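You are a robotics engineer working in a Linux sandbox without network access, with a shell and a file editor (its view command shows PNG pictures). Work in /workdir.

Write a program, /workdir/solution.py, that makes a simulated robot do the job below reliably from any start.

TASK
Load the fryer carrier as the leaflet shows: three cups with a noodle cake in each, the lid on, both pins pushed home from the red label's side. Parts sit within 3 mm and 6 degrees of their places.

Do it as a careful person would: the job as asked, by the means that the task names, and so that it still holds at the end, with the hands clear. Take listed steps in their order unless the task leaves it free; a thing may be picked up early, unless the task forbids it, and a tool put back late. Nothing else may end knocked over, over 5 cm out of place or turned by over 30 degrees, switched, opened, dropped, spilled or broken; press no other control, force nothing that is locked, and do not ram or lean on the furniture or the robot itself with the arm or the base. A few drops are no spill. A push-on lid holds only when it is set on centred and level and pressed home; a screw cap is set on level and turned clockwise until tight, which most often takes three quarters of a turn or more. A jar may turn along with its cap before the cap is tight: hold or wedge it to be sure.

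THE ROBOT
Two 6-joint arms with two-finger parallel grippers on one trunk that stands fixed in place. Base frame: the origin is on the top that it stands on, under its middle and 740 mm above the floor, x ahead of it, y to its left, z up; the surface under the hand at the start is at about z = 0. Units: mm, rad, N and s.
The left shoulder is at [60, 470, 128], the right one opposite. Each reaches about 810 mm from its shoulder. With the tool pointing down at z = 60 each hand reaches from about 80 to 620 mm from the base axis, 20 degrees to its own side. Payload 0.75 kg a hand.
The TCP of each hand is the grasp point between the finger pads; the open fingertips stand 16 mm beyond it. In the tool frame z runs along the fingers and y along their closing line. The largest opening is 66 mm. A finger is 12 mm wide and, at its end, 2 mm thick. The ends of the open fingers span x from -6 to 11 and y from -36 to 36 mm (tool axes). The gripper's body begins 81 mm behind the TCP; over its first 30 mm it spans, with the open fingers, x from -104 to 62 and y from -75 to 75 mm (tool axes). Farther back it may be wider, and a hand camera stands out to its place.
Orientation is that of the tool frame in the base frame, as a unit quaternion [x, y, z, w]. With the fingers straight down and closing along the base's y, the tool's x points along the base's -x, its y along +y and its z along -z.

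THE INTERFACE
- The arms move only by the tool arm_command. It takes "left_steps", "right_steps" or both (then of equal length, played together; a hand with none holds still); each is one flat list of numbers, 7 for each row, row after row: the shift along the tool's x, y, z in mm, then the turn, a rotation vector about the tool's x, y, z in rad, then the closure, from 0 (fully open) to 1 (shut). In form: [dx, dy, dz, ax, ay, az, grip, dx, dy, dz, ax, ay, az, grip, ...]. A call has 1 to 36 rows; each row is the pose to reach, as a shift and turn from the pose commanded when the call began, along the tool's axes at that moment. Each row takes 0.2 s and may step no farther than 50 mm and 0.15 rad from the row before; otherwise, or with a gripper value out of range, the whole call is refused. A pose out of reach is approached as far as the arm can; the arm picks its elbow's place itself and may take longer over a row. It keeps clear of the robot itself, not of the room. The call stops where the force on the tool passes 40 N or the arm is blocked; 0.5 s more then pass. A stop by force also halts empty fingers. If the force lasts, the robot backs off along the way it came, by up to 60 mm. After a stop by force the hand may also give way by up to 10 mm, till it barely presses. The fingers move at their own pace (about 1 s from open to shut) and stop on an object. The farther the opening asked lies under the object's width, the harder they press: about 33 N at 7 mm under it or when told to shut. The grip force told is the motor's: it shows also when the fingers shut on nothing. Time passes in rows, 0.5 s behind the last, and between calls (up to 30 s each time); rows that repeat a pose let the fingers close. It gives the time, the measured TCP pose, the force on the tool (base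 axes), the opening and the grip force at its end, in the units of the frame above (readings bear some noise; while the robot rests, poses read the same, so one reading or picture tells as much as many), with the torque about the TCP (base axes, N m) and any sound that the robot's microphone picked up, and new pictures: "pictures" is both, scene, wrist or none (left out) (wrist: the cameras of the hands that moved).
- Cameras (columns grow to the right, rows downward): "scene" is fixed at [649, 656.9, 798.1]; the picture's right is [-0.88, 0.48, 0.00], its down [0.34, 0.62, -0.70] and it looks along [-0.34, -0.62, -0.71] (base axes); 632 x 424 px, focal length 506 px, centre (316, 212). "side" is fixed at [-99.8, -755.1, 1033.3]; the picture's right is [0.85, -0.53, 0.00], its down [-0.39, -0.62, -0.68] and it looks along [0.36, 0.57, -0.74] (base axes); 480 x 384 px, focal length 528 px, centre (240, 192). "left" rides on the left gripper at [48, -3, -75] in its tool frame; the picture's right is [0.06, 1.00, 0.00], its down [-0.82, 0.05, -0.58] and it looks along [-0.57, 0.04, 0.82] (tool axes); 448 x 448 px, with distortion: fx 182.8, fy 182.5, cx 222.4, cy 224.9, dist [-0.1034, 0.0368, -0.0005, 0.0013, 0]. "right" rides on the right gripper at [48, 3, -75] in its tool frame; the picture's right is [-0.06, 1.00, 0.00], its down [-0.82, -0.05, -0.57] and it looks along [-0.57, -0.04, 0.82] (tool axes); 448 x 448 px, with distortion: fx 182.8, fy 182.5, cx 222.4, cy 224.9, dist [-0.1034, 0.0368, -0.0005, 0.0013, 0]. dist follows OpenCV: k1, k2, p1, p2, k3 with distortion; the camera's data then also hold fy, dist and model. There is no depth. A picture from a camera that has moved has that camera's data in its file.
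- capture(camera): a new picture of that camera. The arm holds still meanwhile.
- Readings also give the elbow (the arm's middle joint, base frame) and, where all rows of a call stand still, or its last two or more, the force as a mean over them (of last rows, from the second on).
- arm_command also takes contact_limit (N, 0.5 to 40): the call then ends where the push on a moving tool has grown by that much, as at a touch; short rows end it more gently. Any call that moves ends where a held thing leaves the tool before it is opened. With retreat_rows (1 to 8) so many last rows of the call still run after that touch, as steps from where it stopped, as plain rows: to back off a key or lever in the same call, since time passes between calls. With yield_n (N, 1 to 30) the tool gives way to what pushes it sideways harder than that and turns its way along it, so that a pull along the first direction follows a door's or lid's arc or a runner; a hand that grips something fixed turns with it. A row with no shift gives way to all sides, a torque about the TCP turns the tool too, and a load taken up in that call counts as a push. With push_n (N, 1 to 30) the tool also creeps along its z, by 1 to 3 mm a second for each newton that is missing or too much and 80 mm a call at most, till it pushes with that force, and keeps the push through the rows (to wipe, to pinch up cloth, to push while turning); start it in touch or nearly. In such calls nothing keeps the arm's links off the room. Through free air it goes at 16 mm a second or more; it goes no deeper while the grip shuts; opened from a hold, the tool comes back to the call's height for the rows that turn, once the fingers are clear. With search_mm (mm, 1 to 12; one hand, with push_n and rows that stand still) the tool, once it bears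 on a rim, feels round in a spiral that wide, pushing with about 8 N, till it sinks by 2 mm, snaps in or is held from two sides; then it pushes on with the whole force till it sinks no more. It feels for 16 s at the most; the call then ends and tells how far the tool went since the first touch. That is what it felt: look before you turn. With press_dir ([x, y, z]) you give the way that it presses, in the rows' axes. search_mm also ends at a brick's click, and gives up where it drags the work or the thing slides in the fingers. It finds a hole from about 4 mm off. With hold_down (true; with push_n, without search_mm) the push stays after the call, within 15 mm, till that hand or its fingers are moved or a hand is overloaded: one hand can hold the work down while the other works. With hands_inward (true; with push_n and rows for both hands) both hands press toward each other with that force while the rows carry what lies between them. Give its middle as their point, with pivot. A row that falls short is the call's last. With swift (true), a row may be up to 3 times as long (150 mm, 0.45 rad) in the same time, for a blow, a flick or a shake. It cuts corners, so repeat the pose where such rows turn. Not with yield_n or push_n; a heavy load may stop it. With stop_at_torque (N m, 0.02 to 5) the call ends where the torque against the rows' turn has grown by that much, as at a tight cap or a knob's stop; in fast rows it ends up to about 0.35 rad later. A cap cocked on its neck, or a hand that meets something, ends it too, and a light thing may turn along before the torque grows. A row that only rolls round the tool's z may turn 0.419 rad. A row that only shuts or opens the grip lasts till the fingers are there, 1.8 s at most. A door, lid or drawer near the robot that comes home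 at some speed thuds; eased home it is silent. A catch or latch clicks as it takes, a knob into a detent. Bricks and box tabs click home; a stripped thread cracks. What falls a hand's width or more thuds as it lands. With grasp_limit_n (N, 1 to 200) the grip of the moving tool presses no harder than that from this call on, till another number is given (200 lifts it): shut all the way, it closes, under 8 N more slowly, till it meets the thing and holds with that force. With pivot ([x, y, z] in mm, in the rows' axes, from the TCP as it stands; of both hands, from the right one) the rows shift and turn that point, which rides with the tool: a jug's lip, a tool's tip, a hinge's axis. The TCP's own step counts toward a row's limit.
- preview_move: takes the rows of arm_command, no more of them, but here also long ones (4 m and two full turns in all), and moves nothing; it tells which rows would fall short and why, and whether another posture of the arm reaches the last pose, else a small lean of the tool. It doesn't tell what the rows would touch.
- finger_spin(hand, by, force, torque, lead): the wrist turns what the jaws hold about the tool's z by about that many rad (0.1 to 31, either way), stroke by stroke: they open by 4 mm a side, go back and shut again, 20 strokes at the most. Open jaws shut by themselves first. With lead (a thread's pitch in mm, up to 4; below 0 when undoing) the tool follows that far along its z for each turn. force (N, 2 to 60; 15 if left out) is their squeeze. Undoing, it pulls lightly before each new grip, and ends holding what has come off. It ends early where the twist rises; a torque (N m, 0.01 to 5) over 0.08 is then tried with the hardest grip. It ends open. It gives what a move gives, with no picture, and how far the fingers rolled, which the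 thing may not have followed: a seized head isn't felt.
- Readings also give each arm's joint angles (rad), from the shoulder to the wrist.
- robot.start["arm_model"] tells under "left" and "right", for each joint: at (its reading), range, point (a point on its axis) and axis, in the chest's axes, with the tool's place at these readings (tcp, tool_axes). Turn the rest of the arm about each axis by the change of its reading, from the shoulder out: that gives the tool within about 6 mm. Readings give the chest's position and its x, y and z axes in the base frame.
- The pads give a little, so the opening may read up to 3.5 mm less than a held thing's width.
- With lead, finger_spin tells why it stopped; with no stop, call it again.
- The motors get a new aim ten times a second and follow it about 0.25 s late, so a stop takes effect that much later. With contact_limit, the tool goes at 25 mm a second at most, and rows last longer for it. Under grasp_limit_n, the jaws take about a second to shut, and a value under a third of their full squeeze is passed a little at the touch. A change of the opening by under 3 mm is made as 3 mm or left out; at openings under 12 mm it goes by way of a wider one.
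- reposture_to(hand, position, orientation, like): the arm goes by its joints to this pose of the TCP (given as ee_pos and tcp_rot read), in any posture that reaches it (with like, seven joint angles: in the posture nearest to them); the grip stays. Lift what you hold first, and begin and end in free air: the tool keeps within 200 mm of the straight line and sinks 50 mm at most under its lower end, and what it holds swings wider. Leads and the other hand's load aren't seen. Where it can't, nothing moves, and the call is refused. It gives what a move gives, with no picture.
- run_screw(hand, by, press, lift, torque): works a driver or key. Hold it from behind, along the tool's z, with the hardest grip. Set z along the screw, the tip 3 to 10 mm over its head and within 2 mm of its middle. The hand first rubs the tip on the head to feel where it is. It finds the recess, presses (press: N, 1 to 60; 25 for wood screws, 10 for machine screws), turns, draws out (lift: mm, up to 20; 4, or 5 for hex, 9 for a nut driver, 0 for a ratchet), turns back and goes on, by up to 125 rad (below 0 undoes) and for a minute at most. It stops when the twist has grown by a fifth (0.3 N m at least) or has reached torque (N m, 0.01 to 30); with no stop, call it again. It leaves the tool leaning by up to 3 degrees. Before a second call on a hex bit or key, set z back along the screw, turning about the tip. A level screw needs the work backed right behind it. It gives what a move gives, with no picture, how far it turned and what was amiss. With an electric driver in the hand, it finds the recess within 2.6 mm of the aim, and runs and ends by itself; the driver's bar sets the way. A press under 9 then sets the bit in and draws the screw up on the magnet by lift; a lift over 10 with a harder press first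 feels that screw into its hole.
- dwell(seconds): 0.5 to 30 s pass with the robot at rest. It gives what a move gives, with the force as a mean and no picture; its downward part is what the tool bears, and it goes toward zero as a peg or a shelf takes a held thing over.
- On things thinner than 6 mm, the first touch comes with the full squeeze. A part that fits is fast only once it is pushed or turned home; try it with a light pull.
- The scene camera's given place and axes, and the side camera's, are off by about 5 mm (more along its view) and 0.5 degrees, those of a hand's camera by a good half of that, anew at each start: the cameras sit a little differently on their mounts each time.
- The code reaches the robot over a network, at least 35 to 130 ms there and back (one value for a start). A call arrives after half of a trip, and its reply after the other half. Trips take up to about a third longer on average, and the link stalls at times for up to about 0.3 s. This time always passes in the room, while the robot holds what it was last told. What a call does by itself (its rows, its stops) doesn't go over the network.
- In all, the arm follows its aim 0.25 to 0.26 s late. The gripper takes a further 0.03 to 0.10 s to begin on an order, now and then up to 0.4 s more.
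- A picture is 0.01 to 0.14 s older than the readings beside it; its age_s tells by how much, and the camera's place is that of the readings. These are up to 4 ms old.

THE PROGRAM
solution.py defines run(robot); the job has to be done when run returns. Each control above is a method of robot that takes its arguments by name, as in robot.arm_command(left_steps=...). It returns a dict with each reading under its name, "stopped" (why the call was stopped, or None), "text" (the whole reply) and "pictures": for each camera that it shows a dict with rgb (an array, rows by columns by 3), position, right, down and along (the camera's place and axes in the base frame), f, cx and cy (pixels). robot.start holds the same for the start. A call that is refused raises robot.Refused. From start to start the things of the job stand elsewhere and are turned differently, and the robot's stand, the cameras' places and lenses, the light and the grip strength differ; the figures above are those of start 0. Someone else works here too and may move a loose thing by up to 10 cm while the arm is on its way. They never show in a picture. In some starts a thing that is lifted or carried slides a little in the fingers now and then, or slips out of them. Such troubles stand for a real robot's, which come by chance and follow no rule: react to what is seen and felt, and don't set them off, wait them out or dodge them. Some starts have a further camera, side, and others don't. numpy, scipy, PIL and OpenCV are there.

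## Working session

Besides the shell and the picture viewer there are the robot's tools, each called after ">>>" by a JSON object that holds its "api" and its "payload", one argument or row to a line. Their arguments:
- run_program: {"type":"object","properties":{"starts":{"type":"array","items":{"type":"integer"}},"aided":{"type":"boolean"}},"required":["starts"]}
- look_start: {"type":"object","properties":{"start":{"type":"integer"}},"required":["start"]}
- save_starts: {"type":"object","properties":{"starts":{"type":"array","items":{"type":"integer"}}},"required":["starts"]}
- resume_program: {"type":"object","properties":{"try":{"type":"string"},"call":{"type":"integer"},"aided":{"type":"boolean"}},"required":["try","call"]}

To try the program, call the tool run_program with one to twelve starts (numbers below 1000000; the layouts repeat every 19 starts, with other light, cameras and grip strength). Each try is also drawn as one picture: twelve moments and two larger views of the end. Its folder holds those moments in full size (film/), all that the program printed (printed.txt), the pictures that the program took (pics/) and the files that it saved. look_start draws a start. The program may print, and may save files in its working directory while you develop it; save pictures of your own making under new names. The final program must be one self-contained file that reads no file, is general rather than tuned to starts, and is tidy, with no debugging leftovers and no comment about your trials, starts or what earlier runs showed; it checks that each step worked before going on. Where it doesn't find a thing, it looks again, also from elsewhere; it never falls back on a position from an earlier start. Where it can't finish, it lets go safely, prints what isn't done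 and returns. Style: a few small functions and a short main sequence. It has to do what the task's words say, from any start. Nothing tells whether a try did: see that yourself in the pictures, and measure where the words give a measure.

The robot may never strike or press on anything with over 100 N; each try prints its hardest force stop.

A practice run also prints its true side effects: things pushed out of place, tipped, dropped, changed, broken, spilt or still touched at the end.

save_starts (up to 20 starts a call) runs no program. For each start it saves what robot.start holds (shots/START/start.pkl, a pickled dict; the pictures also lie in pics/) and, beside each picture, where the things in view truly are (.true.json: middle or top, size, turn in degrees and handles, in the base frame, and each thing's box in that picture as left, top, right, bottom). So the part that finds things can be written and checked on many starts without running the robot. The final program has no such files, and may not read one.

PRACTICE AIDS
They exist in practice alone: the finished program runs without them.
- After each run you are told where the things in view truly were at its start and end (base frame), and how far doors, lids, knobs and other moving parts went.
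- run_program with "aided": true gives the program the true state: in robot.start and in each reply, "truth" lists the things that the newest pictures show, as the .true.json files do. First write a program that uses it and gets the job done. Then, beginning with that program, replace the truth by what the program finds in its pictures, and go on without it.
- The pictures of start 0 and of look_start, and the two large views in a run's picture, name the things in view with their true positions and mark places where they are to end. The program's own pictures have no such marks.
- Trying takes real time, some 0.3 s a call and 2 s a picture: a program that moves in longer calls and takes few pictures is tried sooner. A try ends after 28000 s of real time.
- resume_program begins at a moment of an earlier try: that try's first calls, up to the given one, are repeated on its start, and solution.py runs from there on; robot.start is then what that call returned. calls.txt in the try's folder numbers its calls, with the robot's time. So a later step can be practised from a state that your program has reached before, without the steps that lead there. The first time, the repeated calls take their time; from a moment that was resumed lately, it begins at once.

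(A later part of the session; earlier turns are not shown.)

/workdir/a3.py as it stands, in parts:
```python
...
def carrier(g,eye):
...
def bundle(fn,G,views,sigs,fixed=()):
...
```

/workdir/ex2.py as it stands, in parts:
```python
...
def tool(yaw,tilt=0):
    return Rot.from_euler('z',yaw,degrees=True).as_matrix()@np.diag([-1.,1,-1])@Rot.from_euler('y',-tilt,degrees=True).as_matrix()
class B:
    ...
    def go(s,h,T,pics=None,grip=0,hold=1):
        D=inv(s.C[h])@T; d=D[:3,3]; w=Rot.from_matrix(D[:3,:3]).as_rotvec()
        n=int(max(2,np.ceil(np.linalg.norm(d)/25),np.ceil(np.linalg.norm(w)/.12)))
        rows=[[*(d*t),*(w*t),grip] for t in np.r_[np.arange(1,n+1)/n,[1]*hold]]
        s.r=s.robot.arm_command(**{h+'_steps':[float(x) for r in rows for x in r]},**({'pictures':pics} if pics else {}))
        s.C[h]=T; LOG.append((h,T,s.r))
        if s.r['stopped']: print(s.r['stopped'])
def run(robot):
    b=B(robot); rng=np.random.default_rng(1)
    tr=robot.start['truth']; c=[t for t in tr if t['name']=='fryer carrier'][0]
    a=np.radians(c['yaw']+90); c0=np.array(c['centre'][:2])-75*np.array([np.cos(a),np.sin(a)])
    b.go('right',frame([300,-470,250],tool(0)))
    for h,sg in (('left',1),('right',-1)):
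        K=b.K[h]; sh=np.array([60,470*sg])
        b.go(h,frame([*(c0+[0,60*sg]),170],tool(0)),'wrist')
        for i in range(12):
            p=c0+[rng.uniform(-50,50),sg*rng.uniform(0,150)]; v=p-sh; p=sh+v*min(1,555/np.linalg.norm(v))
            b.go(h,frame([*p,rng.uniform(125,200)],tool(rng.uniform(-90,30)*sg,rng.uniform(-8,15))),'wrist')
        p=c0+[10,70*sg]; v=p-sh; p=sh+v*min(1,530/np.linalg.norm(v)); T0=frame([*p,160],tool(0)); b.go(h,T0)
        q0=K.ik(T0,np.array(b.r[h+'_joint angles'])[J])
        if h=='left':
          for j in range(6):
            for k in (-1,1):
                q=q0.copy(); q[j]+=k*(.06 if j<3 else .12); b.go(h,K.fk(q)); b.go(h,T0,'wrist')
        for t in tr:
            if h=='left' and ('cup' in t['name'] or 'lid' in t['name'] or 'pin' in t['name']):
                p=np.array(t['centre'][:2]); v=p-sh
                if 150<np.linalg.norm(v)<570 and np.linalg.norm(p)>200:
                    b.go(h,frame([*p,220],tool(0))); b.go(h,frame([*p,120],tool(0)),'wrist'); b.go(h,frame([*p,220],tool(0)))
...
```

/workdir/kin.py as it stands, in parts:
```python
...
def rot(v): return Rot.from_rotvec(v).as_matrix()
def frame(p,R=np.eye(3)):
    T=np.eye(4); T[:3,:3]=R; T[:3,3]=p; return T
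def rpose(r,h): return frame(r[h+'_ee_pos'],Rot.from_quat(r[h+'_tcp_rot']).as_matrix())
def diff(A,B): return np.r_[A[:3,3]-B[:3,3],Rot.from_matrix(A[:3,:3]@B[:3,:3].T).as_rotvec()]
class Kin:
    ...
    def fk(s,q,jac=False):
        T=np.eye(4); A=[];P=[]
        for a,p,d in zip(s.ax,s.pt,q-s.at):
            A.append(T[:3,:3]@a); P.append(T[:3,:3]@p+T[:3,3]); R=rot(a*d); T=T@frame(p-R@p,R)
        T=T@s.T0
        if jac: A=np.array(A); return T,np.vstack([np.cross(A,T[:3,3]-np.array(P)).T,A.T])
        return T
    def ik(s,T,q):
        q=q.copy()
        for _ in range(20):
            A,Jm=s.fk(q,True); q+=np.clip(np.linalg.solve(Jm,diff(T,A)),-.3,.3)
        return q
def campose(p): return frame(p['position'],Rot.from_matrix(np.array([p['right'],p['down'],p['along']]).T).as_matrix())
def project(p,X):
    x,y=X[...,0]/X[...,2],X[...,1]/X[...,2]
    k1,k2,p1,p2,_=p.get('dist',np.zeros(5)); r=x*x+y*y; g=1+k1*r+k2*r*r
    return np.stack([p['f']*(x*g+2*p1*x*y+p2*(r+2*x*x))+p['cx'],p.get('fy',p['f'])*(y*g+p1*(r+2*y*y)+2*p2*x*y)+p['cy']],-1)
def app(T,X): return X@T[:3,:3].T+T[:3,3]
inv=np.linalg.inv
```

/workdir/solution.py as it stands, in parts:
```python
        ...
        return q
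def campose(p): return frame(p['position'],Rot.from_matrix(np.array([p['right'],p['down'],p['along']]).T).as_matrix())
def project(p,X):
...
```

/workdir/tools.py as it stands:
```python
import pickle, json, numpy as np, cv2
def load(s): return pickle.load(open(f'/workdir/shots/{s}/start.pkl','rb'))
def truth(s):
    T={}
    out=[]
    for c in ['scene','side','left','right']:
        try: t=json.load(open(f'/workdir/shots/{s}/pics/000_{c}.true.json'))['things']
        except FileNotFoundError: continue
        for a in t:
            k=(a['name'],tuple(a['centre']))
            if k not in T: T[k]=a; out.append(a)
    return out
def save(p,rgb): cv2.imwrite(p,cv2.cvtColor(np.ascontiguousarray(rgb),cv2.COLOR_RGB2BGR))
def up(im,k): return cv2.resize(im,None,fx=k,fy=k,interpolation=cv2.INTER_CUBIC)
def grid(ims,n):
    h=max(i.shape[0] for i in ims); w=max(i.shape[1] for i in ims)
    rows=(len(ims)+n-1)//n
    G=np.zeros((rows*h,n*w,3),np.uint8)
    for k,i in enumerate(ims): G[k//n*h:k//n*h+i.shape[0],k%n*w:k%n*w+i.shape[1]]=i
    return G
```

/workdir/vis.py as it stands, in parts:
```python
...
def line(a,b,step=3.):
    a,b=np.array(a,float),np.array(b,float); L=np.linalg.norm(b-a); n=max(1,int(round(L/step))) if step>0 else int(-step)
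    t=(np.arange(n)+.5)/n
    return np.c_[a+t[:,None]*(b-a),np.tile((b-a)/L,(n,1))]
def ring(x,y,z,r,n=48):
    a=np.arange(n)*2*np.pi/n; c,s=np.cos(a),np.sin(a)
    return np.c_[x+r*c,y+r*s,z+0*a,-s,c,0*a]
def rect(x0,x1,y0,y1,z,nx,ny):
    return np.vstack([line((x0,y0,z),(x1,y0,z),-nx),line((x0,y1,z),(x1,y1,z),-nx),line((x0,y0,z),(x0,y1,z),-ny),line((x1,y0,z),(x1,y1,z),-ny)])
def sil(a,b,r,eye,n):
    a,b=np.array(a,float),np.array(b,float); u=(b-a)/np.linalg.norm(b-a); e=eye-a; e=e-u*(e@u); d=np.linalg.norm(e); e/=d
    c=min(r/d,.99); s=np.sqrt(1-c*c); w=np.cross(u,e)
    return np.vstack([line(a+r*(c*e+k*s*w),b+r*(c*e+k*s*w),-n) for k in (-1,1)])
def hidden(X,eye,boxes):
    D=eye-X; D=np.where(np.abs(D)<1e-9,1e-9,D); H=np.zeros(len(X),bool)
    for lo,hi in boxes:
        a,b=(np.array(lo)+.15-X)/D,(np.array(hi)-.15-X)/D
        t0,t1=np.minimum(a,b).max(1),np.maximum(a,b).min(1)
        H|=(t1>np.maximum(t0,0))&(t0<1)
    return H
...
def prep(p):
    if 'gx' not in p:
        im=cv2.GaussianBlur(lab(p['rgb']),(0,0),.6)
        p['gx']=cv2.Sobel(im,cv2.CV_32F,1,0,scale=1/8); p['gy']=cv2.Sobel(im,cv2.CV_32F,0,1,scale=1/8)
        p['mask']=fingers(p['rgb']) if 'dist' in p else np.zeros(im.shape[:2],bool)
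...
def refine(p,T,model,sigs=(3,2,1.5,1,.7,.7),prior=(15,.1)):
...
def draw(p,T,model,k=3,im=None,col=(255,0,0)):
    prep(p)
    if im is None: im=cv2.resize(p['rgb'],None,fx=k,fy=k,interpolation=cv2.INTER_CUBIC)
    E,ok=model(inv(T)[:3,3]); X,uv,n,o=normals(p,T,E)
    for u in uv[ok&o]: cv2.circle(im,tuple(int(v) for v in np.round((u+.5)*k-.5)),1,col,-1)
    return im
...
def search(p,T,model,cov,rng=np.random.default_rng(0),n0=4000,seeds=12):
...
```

View /workdir/v/a.png

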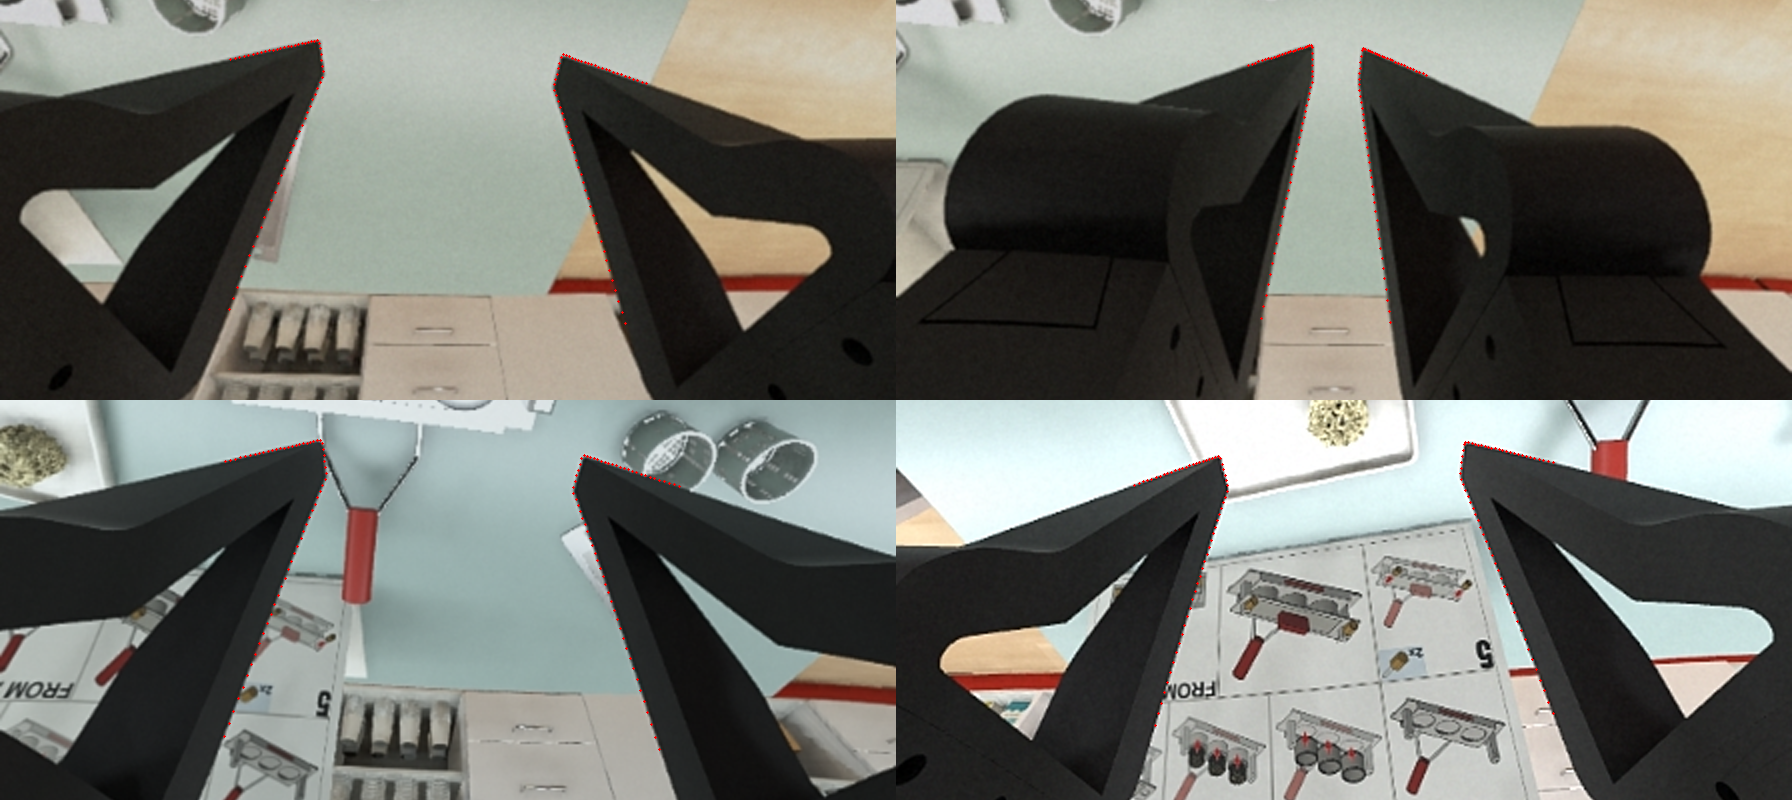

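```bash
cd /workdir; cat > a8.py <<'E'
from a3 import *
def cup(g,eye):
    globals().update(g); e=eye[:2]
    top=ring(0,0,zo,ro,64); inn=ring(0,0,46,ri,64); bot=ring(0,0,1,rb,64); flo=ring(0,0,zf,rf,48); s=sil((0,0,3),(0,0,40),rs,eye,12)
    okb=(bot[:,:2]*(e-bot[:,:2])).sum(1)>0
    t=(46-zf)/(eye[2]-zf); okf=np.linalg.norm(flo[:,:2]+t*(e-flo[:,:2]),axis=1)<ri-1
    return np.vstack([top,inn,bot,flo,s]),np.r_[np.ones(128,bool),okb,okf,np.full(24,np.linalg.norm(e)>35)]
def lid(g,eye):
    globals().update(g); E=[rect(-lw,lw,-129,129,lz,16,60),rect(-iw,iw,-il,il,lz,8,30),rect(-kw,kw,-kl,kl,31,5,16)]
    E+=[rect(-hx,hx,s*hp-hy,s*hp+hy,lz,8,8) for s in (-1,1)]+[rect(-kw,kw,-kl,kl,kb,5,16)]+[line((a*kw,b*kl,kb),(a*kw,b*kl,31),-6) for a in(-1,1) for b in (-1,1)]
    E=np.vstack(E); return E,~hidden(E[:,:3],eye,[((-kw,-kl,kb),(kw,kl,31))])
def pin(g,eye):
    globals().update(g); a=np.pi/8+np.arange(8)*np.pi/4; R=hr/np.cos(np.pi/8); V=np.c_[0*a,R*np.cos(a),R*np.sin(a)]; N=V+np.roll(V,-1,0)
    front=((eye-V)*N).sum(1)>0; E=[];ok=[]
    for k in range(8):
        E.append(line(V[k]-[hl,0,0],V[k]+[hl,0,0],-8)); ok+=[front[k] or front[k-1]]*8
        for s in(-1,1): E.append(line(V[k]+[s*hl,0,0],V[(k+1)%8]+[s*hl,0,0],-3)); ok+=[front[k] or s*eye[0]>hl]*3
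    S=[sil((hl,0,0),(tb,0,0),sr,eye,12)]; c=sil((tb,0,0),(tip,0,0),sr,eye,4); u=(c[:,0]-tb)/(tip-tb); c[:,1:3]*=(1-u*(1-tr/sr))[:,None]
    for o in (0,4): d=c[o+3,:3]-c[o,:3]; c[o:o+4,3:]=d/np.linalg.norm(d)
    S=np.vstack(S+[c,[[tip,0,0,0,1,0]]]); E=np.vstack(E+[S])
    return E,np.r_[ok,~hidden(S[:,:3],eye,[((-hl,-8,-8),(hl,8,8))])]
L=pickle.load(open('runs/003_start0/log.pkl','rb')); st=L[0][2]; K=Kin(st,'left'); mount=inv(rpose(st,'left'))@campose(st['pictures']['left'])
R=[r for h,_,r in L[1:] if r['pictures'] and h=='left']
def cam(r): return K.fk(np.array(r['left_joint angles'])[J]+np.radians([1.1,.44,-.67,-3.07,1.05,-2.31]))@mount@frame([.8,2.6,-1.07],rot(np.radians([.22,.1,.09])))
def P(x,y,z,a): return frame([x,y,z],rot([0,0,np.radians(a)]))
ims=[]
for fn,G,obs,fixed in ((cup,dict(zo=45,ro=28,ri=25.5,rb=27,zf=2,rf=25,rs=27),[(i,P(294,276,0,0)) for i in (7,8,9,10,11,5)]+[(i,P(194,26,0,0)) for i in (0,3)],('ro',)),
    (lid,dict(lw=32,lz=2,iw=24,il=97,kw=8,kl=30,hx=9.5,hy=9.5,hp=112,kb=10),[(i,P(541,280,0,75)) for i in (16,17,18,19,20)],()),
    (pin,dict(hr=9,hl=13,tb=39,tip=45,sr=2.7,tr=1),[(i,P(188,247,9,26)@frame([-16,0,0])) for i in (4,6,7,12,13,14,15)]+[(i,P(169,172,9,210)@frame([-16,0,0])) for i in (4,6,12,13,15)],('hr',))):
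    V=[]
    for i,W in obs:
        p=R[i]['pictures']['left']; prep(p); C=cam(R[i]); M=lambda e:fn(G,e)
        T=search(p,inv(C)@W,M,np.diag([2]*3+[.004]*3)**2)[0]; T,sc,_=refine(p,T,M,sigs=(2,1.5,1),prior=(2,.002)); V.append([p,T]); print(i,'%.2f'%sc,diff(C@T,W)[:3],end='; ')
    G=bundle(fn,G,V,[1.5]*8+[1]*10+[.7]*15,fixed=fixed)
    for (p,T),(i,W) in zip(V,obs): e=diff(cam(R[i])@T,W); print(i,e[:3],np.degrees(e[3:]),end='; ')
    print()
    for p,T in [V[k] for k in {cup:(1,2,3),lid:(1,3,2),pin:(4,5,10)}[fn]]:
        k=2.5 if fn is lid else 5; im=draw(p,T,lambda e:fn(G,e),k=k); c=(project(p,app(T,np.array([12. if fn is pin else 0,100 if fn is lid else 0,20 if fn is cup else 0])))*k).astype(int); c=np.maximum(c-250,0); ims.append(im[c[1]:c[1]+500,c[0]:c[0]+500])
save('v/a.png',grid(ims,3))
E
python3 a8.py
```

```text
7 0.75 [-1.1  1.6  1.6]; 8 0.76 [-1.1  1.4  2.7]; 9 0.74 [-0.5  2.   1.9]; 10 0.75 [-1.1  2.2  2.2]; 11 0.76 [-1.1  2.   2. ]; 5 0.73 [-3.4  1.6  2.9]; 0 0.72 [-1.   2.1  0.4]; 3 0.75 [-0.6  2.   1.6]; {'zo': (46.0, 0.18), 'ri': (25.7, 0.06), 'rb': (26.9, 0.25), 'zf': (3.7, 0.77), 'rf': (24.8, 0.14), 'rs': (28.2, 0.14)}
7 [-1.5  1.6  0.6] [0.1 0.5 0. ]; 8 [-0.5  2.3  1.3] [ 0.4 -0.5  0.4]; 9 [2.1 4.4 1.3] [ 3.3 -3.8 -1.1]; 10 [-0.8  2.2  1.3] [-0.1 -0.2  0.1]; 11 [-1.3  2.   1.2] [-0.1  0.3  0.1]; 5 [-1.4  3.9  0.6] [ 0.8 -0.   0. ]; 0 [-1.1  2.   0.1] [ 0.   0.4 -0.1]; 3 [-0.6  2.   0.7] [ 0.1  0.1 -0.1]; 
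16 0.65 [-1.5  0.3  0.9]; 17 0.65 [-1.4  1.   1.6]; 18 0.64 [1.3 0.1 0.5]; 19 0.70 [-0.3  0.6  0.9]; 20 0.67 [-0.3 -0.2  0.4]; {'lw': (31.8, 0.07), 'lz': (4.5, 0.38), 'iw': (24.6, 0.1), 'il': (93.8, 0.23), 'kw': (7.6, 0.07), 'kl': (28.6, 0.15), 'hx': (8.9, 0.11), 'hy': (9.0, 0.12), 'hp': (112.3, 0.15), 'kb': (5.7, 0.63)}
16 [-1.5  0.4 -1.3] [ 0.4  0.1 -0.2]; 17 [-1.2  1.2 -0.6] [ 0.5  0.  -0.1]; 18 [-0.3  0.5  0.2] [ 0.1  0.9 -0.2]; 19 [-0.5  0.6 -0.6] [-0.3  0.2 -0.2]; 20 [-0.2 -0.2 -0.6] [-0.  -0.  -0.3]; 
4 0.68 [0.  2.9 0.7]; 6 0.64 [-0.9  1.4  0.4]; 7 0.73 [-5.9 -0.1 -5.4]; 12 0.71 [ 0.1  2.8 -9. ]; 13 0.67 [-0.7  3.   1.7]; 14 0.66 [-1.8 -2.6 -9. ]; 15 0.72 [-2.4 -1.2 -8.4]; 4 0.71 [  0.1   4.4 -10.9]; 6 0.72 [-4.1  0.9 -6.3]; 12 0.69 [ 3.1  0.1 -9.5]; 13 0.66 [-1.   3.   1.1]; 15 0.67 [ 0.4 -1.1 -5.8]; {'hl': (11.2, 0.08), 'tb': (40.1, 1.19), 'tip': (43.6, 0.45), 'sr': (1.4, 0.05), 'tr': (1.0, 0.19)}
4 [-0.8  0.2  5.2] [ 0.7 -0.7  1.2]; 6 [1.  0.1 5. ] [ 0.9 -2.3 -0.3]; 7 [-1.6  1.5  1.7] [ 2.5 -1.4 -0.9]; 12 [-1.8  1.8  4.2] [ 2.1 -5.6 -0.4]; 13 [-1.6  2.6  2.3] [ 4.4 -7.5  0. ]; 14 [-1.9  3.2  3.6] [-0.3  2.5 -0.8]; 15 [-2.   2.1  5.3] [-4.2  0.2 -0.2]; 4 [0.8 2.8 4.4] [2.5 1.4 0.3]; 6 [0.3 1.9 1. ] [ 2.  -1.8 -0.6]; 12 [0.4 3.4 2.5] [ 0.  -4.4  1.7]; 13 [-1.1  4.8  4.3] [-1.1  1.3 -0.3]; 15 [-0.4  6.6  7.7] [ 0.1  7.5 -2.1]; 
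```

View /workdir/v/a.png

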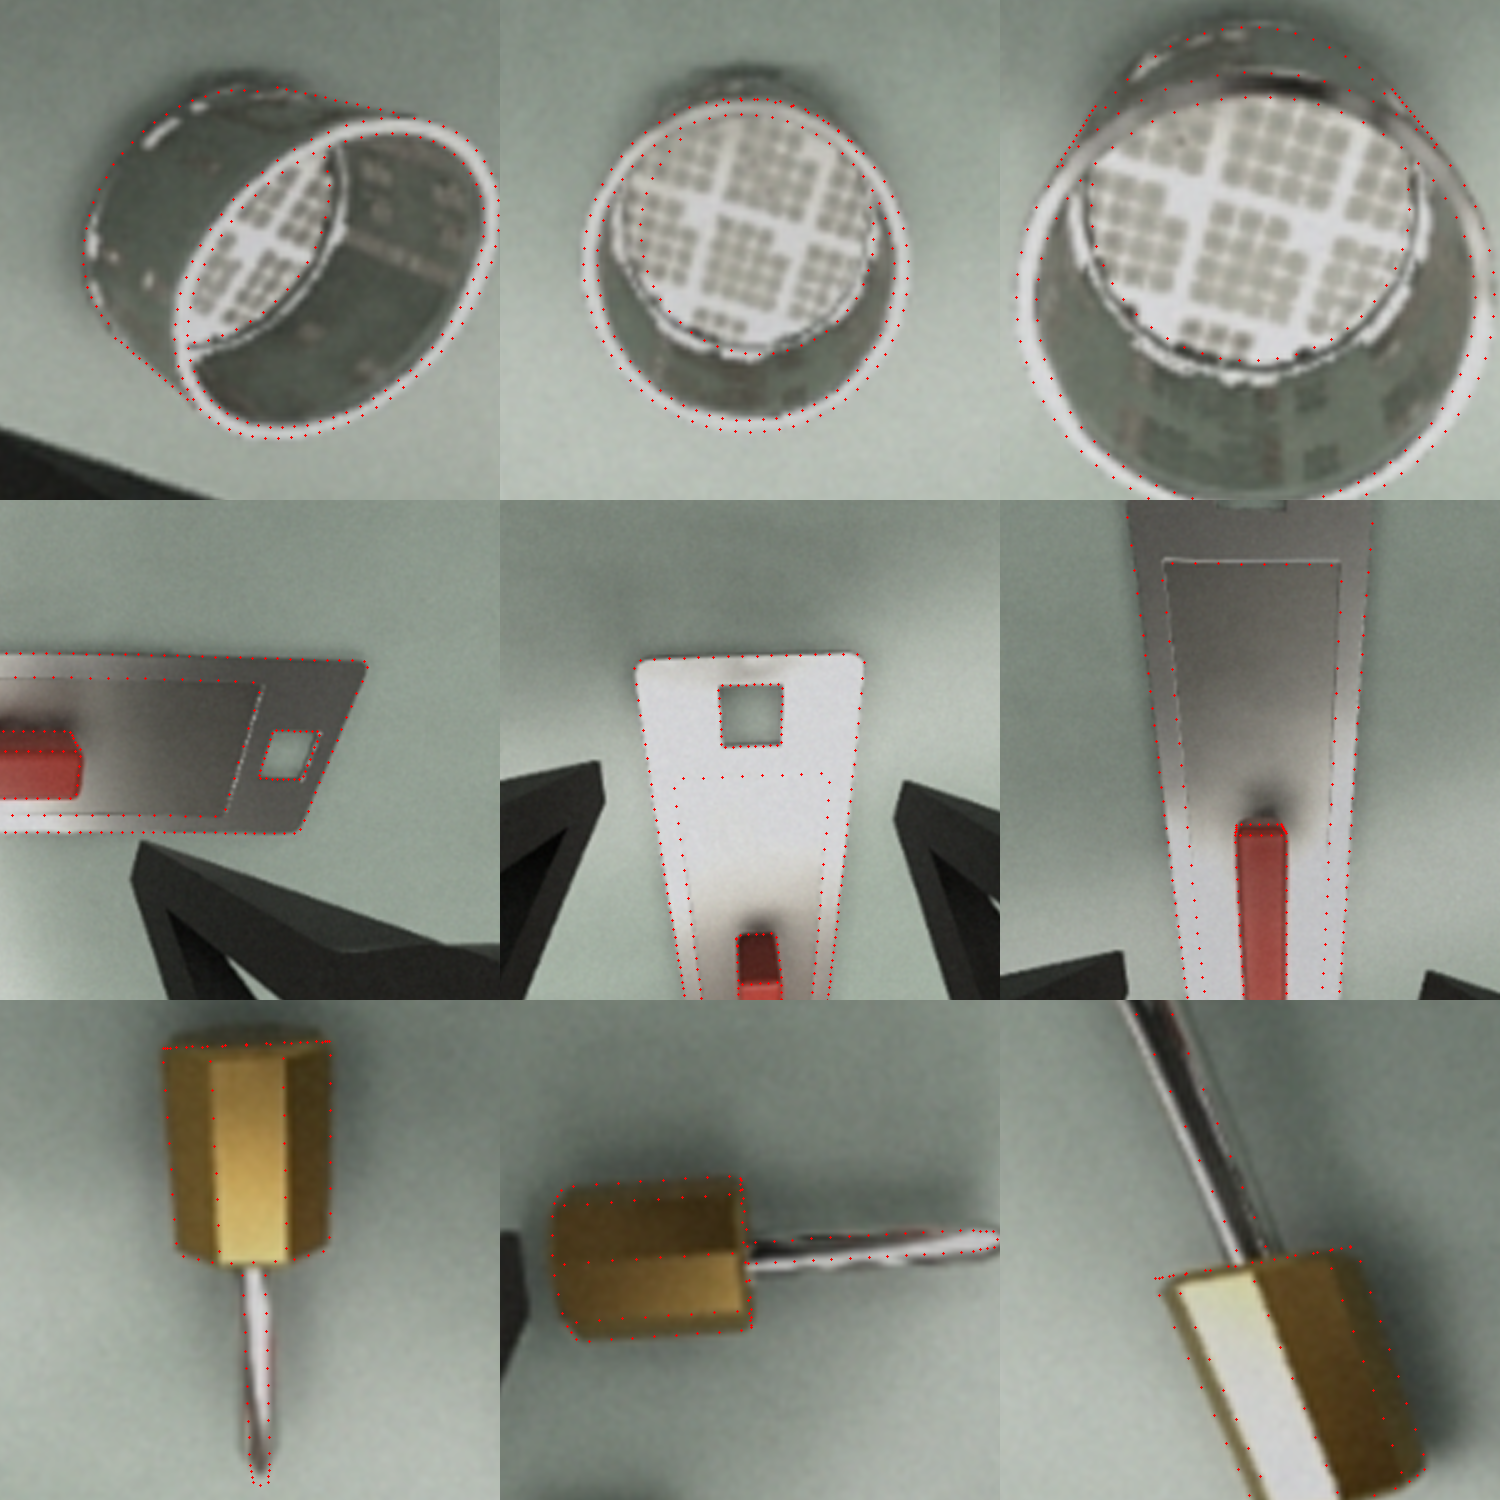

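```bash
cd /workdir; python3 - <<'E'
s=open('ex2.py').read(); s=s[:s.index('def run')]
s+='''
def run(robot):
    b=B(robot); h='left'; K=b.K[h]; T0=frame([330,150,170],tool(0)); b.go(h,T0)
    q0=K.ik(T0,np.array(b.r[h+'_joint angles'])[J]); rd=lambda: np.array(b.r[h+'_joint angles'])[J]
    def show(n): print(n,np.round((rd()-q0)*1000).astype(int).tolist(),end=' ')
    for i in range(6): b.go(h,T0); show('z')
    for i in range(3): b.go(h,T0,hold=10); show('Z')
    print()
    for j in (0,1,2,4):
        out=[]; oth=[]
        for v in [*range(3,31,3),*range(27,-31,-3),-20,-10,0]:
            q=q0.copy(); q[j]+=v/1000*(1.5 if j==1 else 1); b.go(h,K.fk(q)); out.append(int(round((rd()-q0)[j]*1000))); oth.append((rd()-q0)*1000)
        print(j,out,np.std(oth,0).round(1))
'''
open('solution.py','w').write(open('kin.py').read()+s)
E
```

```text
(no output)
```

>>> {"api": "run_program", "payload": {
  "starts": [0]
}}

```text
start 0: the program ran to its end; ended at 177 s after 142 calls; force stops 0; side effects: none; picture: runs/005_start0/film.png
truly, at the start (base frame, mm): fryer carrier middle [364.0, 50.0, 43.0], turned -90.0 degrees; perforated steel cup middle [294.0, 276.0, 23.0], turned -109.0 degrees; small noodle cake middle [247.0, -193.0, 22.0], turned -97.0 degrees; perforated steel cup middle [254.0, 415.0, 23.0], turned -97.0 degrees; small noodle cake middle [302.0, -275.0, 22.0], turned -57.0 degrees; perforated steel cup middle [194.0, 26.0, 23.0], turned -5.0 degrees; small noodle cake middle [376.0, -208.0, 22.0], turned -17.0 degrees; carrier lid middle [541.0, 280.0, 16.0], turned 165.0 degrees; brass locking pin middle [188.0, 247.0, 9.0], turned -64.0 degrees; brass locking pin middle [169.0, 172.0, 9.0], turned 120.0 degrees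; white cake dish middle [307.0, -237.0, 8.0], turned -97.0 degrees; leaflet middle [610.0, -162.0, 133.0], turned -87.0 degrees
truly, at the end (base frame, mm): fryer carrier middle [364.0, 50.0, 43.0], turned -90.0 degrees; perforated steel cup middle [294.0, 276.0, 23.0], turned -109.0 degrees; small noodle cake middle [247.0, -193.0, 22.0], turned -97.0 degrees; perforated steel cup middle [254.0, 415.0, 23.0], turned -97.0 degrees; small noodle cake middle [302.0, -275.0, 22.0], turned -57.0 degrees; perforated steel cup middle [194.0, 26.0, 23.0], turned -5.0 degrees; small noodle cake middle [376.0, -208.0, 22.0], turned -17.0 degrees; carrier lid middle [541.0, 280.0, 16.0], turned 165.0 degrees; brass locking pin middle [188.0, 247.0, 9.0], turned -64.0 degrees; brass locking pin middle [169.0, 172.0, 9.0], turned 120.0 degrees; white cake dish middle [307.0, -237.0, 8.0], turned -97.0 degrees; leaflet middle [610.0, -162.0, 133.0], turned -87.0 degrees
z [-1, 22, -14, 1, 27, 0] z [-1, 22, -14, 1, 27, 0] z [-1, 22, -14, 1, 27, 0] z [-1, 22, -14, 1, 27, 0] z [-1, 22, -14, 1, 27, 0] z [-1, 22, -14, 1, 27, 0] Z [-1, 22, -14, 1, 27, 0] Z [-1, 22, -14, 1, 27, 0] Z [-1, 22, -12, 1, 27, 0] 
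0 [-1, 1, 3, 8, 10, 11, 15, 20, 24, 29, 29, 27, 25, 18, 17, 13, 8, 6, 3, 1, -1, -4, -11, -13, -18, -18, -20, -24, -27, -30, -24, -17, -4] [17.2  1.   1.9  1.3  2.2  1.9]
1 [18, 18, 18, 18, 18, 18, 18, 27, 29, 34, 34, 34, 34, 34, 34, 34, 34, 34, 31, 27, 20, 18, 13, 11, 4, -1, -1, -8, -13, -15, -15, -15, -4] [ 0.9 16.6  0.5  0.8  2.1  0. ]
2 [-5, -5, -5, -2, 3, 3, 8, 12, 14, 14, 14, 14, 14, 14, 7, 7, 7, 7, 0, -2, -2, -7, -14, -19, -23, -26, -30, -30, -30, -35, -35, -28, -18] [ 1.   0.5 16.3  1.   2.8  0.5]
4 [16, 16, 29, 29, 29, 29, 41, 41, 41, 41, 41, 43, 43, 43, 36, 36, 36, 25, 25, 22, 22, 13, 13, 13, 6, 6, 6, 1, 1, -8, -8, 6, 13] [ 0.   0.   1.   0.6 15.6  0.6]
```

```bash
mkdir -p /workdir/src; cd /workdir/src; cat > p0_geometry.py <<'E'
"""Load the fryer carrier: three cups, a cake in each, the lid, both pins.

Every part is a wire model that is fitted to the edges in the pictures. The fits feed one
Kalman filter, which holds the parts' places and the errors of the arms and their cameras.
Units are mm and rad; poses are 4 x 4 matrices.
"""
import itertools

import cv2
import numpy as np
from numpy.linalg import inv, norm
from scipy.spatial.transform import Rotation

RANDOM = np.random.default_rng(0)


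class Setback(Exception):
    """A step did not work out."""


# ---------------------------------------------------------------- poses

def frame(shift=(0, 0, 0), turn=(0, 0, 0)):
    pose = np.eye(4)
    pose[:3, :3] = cv2.Rodrigues(np.array(turn, float))[0]
    pose[:3, 3] = shift
    return pose


def flat(x, y, z=0, yaw=0):
    return frame((x, y, z), (0, 0, yaw))


def twist(step):
    return frame(step[:3], step[3:])


def turn_of(pose):
    return Rotation.from_matrix(pose[:3, :3]).as_rotvec()


def step_of(pose):
    return np.r_[pose[:3, 3], turn_of(pose)]


def gap_between(pose, start):
    """Shift and turn from start to pose, in the outer frame's axes."""
    return np.r_[pose[:3, 3] - start[:3, 3], turn_of(pose @ inv(start))]


def carry(pose, points):
    return np.asarray(points) @ pose[:3, :3].T + pose[:3, 3]


def raised(pose, height):
    return flat(0, 0, height) @ pose


def yaw_of(pose):
    return np.arctan2(pose[1, 0], pose[0, 0])


def spread(shift, degrees):
    """Covariance of a pose that is unsure by so many mm and degrees along and about each axis."""
    return np.diag(np.r_[np.broadcast_to(shift, 3), np.radians(np.broadcast_to(degrees, 3))] ** 2)


def moved_spread(pose, cov):
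    """A covariance of steps in a thing's own frame, as one of steps in the outer frame."""
    turn = pose[:3, :3]
    change = np.block([[turn, np.cross(pose[:3, 3], turn.T).T], [np.zeros((3, 3)), turn]])
    return change @ cov @ change.T


def hand_down(point, yaw, pitch=0):
    """Fingers down at a point, the camera looking along yaw, the tips swung forward by pitch."""
    return flat(*point, yaw) @ frame(turn=(0, np.pi - pitch, 0))


E
cat > p1_shapes.py <<'E'
# ---------------------------------------------------------------- shapes
# An outline is an array of short strokes: the middle of each, then its direction times its length.

WELLS, POSTS = (-68, 0, 68), (-112, 112)
FLOOR, DECK, POST_TOP, HOLE = 7.6, 23, 79.4, 67.5
CUP_HEIGHT, CAKE_HEIGHT, PIN_HEAD, PIN_TIP = 46, 36, 12, 46
FINGER = np.array([(15.4, 20.9, -23.4), (8.4, 0.27, 16.1), (-1.55, 0.07, 15.4), (-27, 7.1, -53.9)])


def path(corners, stroke=3.0):
    parts = []
    for a, b in itertools.pairwise(np.array(corners, float)):
        count = max(1, round(norm(b - a) / stroke))
        middles = a + np.outer((np.arange(count) + 0.5) / count, b - a)
        parts.append(np.c_[middles, np.tile((b - a) / count, (count, 1))])
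    return np.vstack(parts)


def rectangle(x, y, z, half_x, half_y, stroke=3.0):
    signs = ((1, 1), (1, -1), (-1, -1), (-1, 1), (1, 1))
    return path([(x + a * half_x, y + b * half_y, z) for a, b in signs], stroke)


def circle(centre, radius, axis=(0, 0, 1), count=56):
    u = np.cross(axis, (0, 1, 0)) / norm(axis)
    v = np.cross(axis, u) / norm(axis)
    angle = np.arange(count)[:, None] * 2 * np.pi / count
    return np.c_[centre + radius * (np.cos(angle) * u + np.sin(angle) * v),
                 2 * np.pi * radius / count * (np.cos(angle) * v - np.sin(angle) * u)]


def flanks(a, b, radius, eye, end_radius=None):
    """The two lines that bound a rod as seen from eye."""
    a, b = np.array(a, float), np.array(b, float)
    axis = (b - a) / norm(b - a)
    toward = eye - a - axis * ((eye - a) @ axis)
    cos = min(radius / norm(toward), 0.99)
    toward /= norm(toward)
    sides = [cos * toward + s * np.sqrt(1 - cos ** 2) * np.cross(axis, toward) for s in (-1, 1)]
    return np.vstack([path([a + radius * s, b + (end_radius or radius) * s], 2.5) for s in sides])


def rod(a, b, radius, eye):
    parts = [flanks(a, b, radius, eye)]
    for end, outward in ((a, np.subtract(a, b)), (b, np.subtract(b, a))):
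        rim = circle(np.array(end), radius, outward, round(2 * radius))
        sight = eye - rim[:, :3]
        parts.append(rim[(sight @ outward > 0) | ((sight * (rim[:, :3] - end)).sum(1) > 0)])
    return np.vstack(parts)


def block(x, y, half_x, half_y, low, high):
    return (x - half_x, y - half_y, low), (x + half_x, y + half_y, high)


def drum(radius, low, high):
    return [block(0, 0, radius * np.cos(a), radius * np.sin(a), low, high) for a in (0.3, 0.62, 0.95, 1.27)]


def hidden(points, eye, blocks, margin):
    """Which points have one of the blocks, grown by margin, between them and the eye."""
    blocks = np.array(blocks, float)[:, :, None]
    sight = eye - points + 1e-9
    a, b = (blocks[:, 0] - margin - points) / sight, (blocks[:, 1] + margin - points) / sight
    enter, leave = np.minimum(a, b).max(2), np.maximum(a, b).min(2)
    return ((leave > np.maximum(enter, 0)) & (enter < 1)).any(0)


def distance_to(points, blocks):
    blocks = np.array(blocks, float)[:, :, None]
    beyond = np.maximum(blocks[:, 0] - points, points - blocks[:, 1])
    return (norm(np.maximum(beyond, 0), axis=2) + np.minimum(beyond.max(2), 0)).min()


def corners_of(blocks, spacing=35):
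    grids = [itertools.product(*[np.linspace(a, b, int((b - a) / spacing) + 2) for a, b in zip(*one)])
             for one in blocks]
    return np.array([point for grid in grids for point in grid])


def unhidden(outline, eye, blocks):
    return outline[~hidden(outline[:, :3], eye, blocks, -0.15)]


CARRIER_BODY = [block(0, 0, 42, 130, FLOOR - 3, FLOOR), block(0, 0, 42, 104.2, FLOOR, DECK),
                *[block(0, y, 8, 8, FLOOR, POST_TOP - 4.2) for y in POSTS],
                *[block(0, y, 5.1, 5.1, FLOOR, POST_TOP) for y in POSTS]]
CARRIER_HANDLE = [block(80, 0, 38, 42, 10, 35), block(133, 0, 22, 12, 27, 67), block(170, 0, 20, 12, 48, 86)]
KNOB = [block(0, 0, 7.7, 28.7, 4, 31)]


def carrier_outline(eye):
    """x runs from the label's side to the handle, y along the wells."""
    plate = rectangle(0, 0, FLOOR, 42, 130)
    parts = [plate[abs(plate[:, 1]) > 104], rectangle(0, 0, DECK, 42, 104.2),
             rod((116.4, 0, 38), (183.3, 0, 75.7), 12.1, eye)]
    parts += [circle(np.array((0, y, DECK)), 28.6) for y in WELLS]
    for y in POSTS:
        side = np.sign(y)
        parts += [rectangle(0, y, POST_TOP, 5.1, 5.1, 2), rectangle(0, y, POST_TOP - 4.2, 8, 8, 2),
                  flanks((42, 40 * side, 13), (73.5, 40 * side, 13), 2, eye),
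                  flanks((73.5, 40 * side, 13), (116.4, 12 * side, 38), 2, eye)]
        for x in (-8, 8):
            parts.append(circle(np.array((x, y, HOLE)), 3.3, (1, 0, 0), 14))
            parts += [path([(x, y + d, FLOOR), (x, y + d, POST_TOP - 4.2)]) for d in (-8, 8)]
    return unhidden(np.vstack(parts), eye, CARRIER_BODY)


def cup_outline(eye):
    top = np.array((0, 0, CUP_HEIGHT))
    foot, floor = circle(np.array((0, 0, 1.5)), 27.3), circle(np.array((0, 0, 3.5)), 24.8)
    through_top = floor[:, :2] + (eye[:2] - floor[:, :2]) * (CUP_HEIGHT - 3.5) / (eye[2] - 3.5)
    parts = [circle(top, 28.1), circle(top, 25.8), floor[norm(through_top, axis=1) < 24.5],
             foot[(foot[:, :2] * (eye[:2] - foot[:, :2])).sum(1) > 0]]
    if norm(eye[:2]) > 35:
        parts.append(flanks((0, 0, 3), (0, 0, 42), 28.1, eye))
    return np.vstack(parts)


def cake_outline(eye):
    """Only what bounds the cake against its ground: it has no sharp edges of its own."""
    top, foot = circle(np.array((0, 0, CAKE_HEIGHT - 2)), 21.5), circle(np.array((0, 0, 2)), 21.5)
    facing = (top[:, :2] * (eye[:2] - top[:, :2])).sum(1) > 0
    sides = [flanks((0, 0, 2), (0, 0, CAKE_HEIGHT - 2), 21.5, eye)] if facing.any() else []
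    return np.vstack([top[~facing], foot[facing], *sides])


def lid_outline(eye):
    """y runs along the lid."""
    parts = [rectangle(0, 0, 4, 31.9, 129), rectangle(0, 0, 4, 24.6, 93.8), rectangle(0, 0, 31, 7.7, 28.7, 2),
             rectangle(0, 0, 5.5, 7.7, 28.7, 2), *[rectangle(0, y, 4, 9, 9, 2) for y in POSTS]]
    parts += [path([(x, y, 5.5), (x, y, 31)]) for x in (-7.7, 7.7) for y in (-28.7, 28.7)]
    return unhidden(np.vstack(parts), eye, KNOB)


def pin_outline(eye):
    """x runs from the middle of the eight-sided head to the tip."""
    angle = np.pi / 8 + np.arange(9) * np.pi / 4
    corner = 9.6 * np.c_[0 * angle, np.cos(angle), np.sin(angle)]
    facing = ((eye - corner[:8]) * (corner[:8] + corner[1:])).sum(1) > 0
    half = np.array((PIN_HEAD - 0.3, 0, 0))
    shank = np.vstack([flanks(half, (PIN_TIP - 5, 0, 0), 2.4, eye),
                       flanks((PIN_TIP - 5, 0, 0), (PIN_TIP, 0, 0), 2.4, eye, 0.8),
                       path([(PIN_TIP, -0.8, 0), (PIN_TIP, 0.8, 0)])])
    parts = [unhidden(shank, eye, [block(0, 0, PIN_HEAD, 8, -8, 8)])]
    for k in range(8):
        if facing[k] or facing[k - 1]:
            parts.append(path([corner[k] - half, corner[k] + half], 2.5))
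        parts += [path(corner[k:k + 2] + s * half, 2.5) for s in (-1, 1) if facing[k] != (s * eye[0] > PIN_HEAD)]
    return np.vstack(parts)


def finger_outline(gap):
    ridge, tip, heel, root = FINGER
    one = path([0.6 * ridge + 0.4 * tip, tip, heel, 0.15 * heel + 0.85 * root], 1.5) + (0, gap / 2, 0, 0, 0, 0)
    return np.vstack([one, one * (1, -1, 1, 1, -1, 1)])


def hand_points(gap):
    """Points on the outside of the gripper, in its tool frame."""
    ridge, tip, heel, root = FINGER
    rims = path([(27, 30, -50), ridge, tip + (0, 2, 0), heel + (0, 2, 0), (-12, 20, -23), (-27, 30, -54)], 8)
    one = np.vstack([rims, path([(25, 7, -45), tip, heel, root], 8)])[:, :3] + (0, gap / 2, 0)
    body = corners_of([((-104, -75, -111), (62, 75, -81)), ((30, -22, -95), (70, 22, -65))], 22)
    return np.vstack([one, one * (1, -1, 1), body])


class Kind:
    """A sort of part: its outline, the blocks that it fills, and the height of its origin at rest."""

    def __init__(self, name, outline, blocks, rest=0.0, layer="plain"):
        self.name, self.outline, self.blocks, self.rest, self.layer = name, outline, blocks, rest, layer
        self.points = corners_of(blocks)


CARRIER = Kind("carrier", carrier_outline, CARRIER_BODY + CARRIER_HANDLE)
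CUP = Kind("cup", cup_outline, drum(28, 0, CUP_HEIGHT))
CAKE = Kind("cake", cake_outline, drum(22.5, 0, CAKE_HEIGHT), 4, "yellow")
LID = Kind("lid", lid_outline, KNOB + [block(0, 0, 32, 129, 0, 4)])
PIN = Kind("pin", pin_outline, [block(0, 0, PIN_HEAD, 9, -9, 9), block(29, 0, 17, 2.5, -2.5, 2.5)], 9)


E
cat > p2_view.py <<'E'
# ---------------------------------------------------------------- pictures

class View:
    """One picture, and fits of outlines to its edges. Poses here are in the camera's frame."""

    def __init__(self, picture, arm=None):
        self.picture, self.arm = picture, arm
        self.size = np.array(picture["rgb"].shape[1::-1])
        self.lab = cv2.cvtColor(picture["rgb"].astype(np.float32) / 255, cv2.COLOR_RGB2Lab)
        self.given = np.eye(4)
        self.given[:3] = np.array([picture[key] for key in ("right", "down", "along", "position")]).T
        self.given = twist(step_of(self.given))
        self.joints = arm.joints if arm else None
        self.masked = self.finger_mask() if arm else np.zeros(self.size[::-1], bool)
        self.cache = {}

    def camera(self, state=None):
        return self.arm.tool(self.joints, state) @ self.arm.mount(state) if self.arm else self.given

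    def project(self, points):
        lens = self.picture
        depth = np.maximum(points[..., 2], 1)
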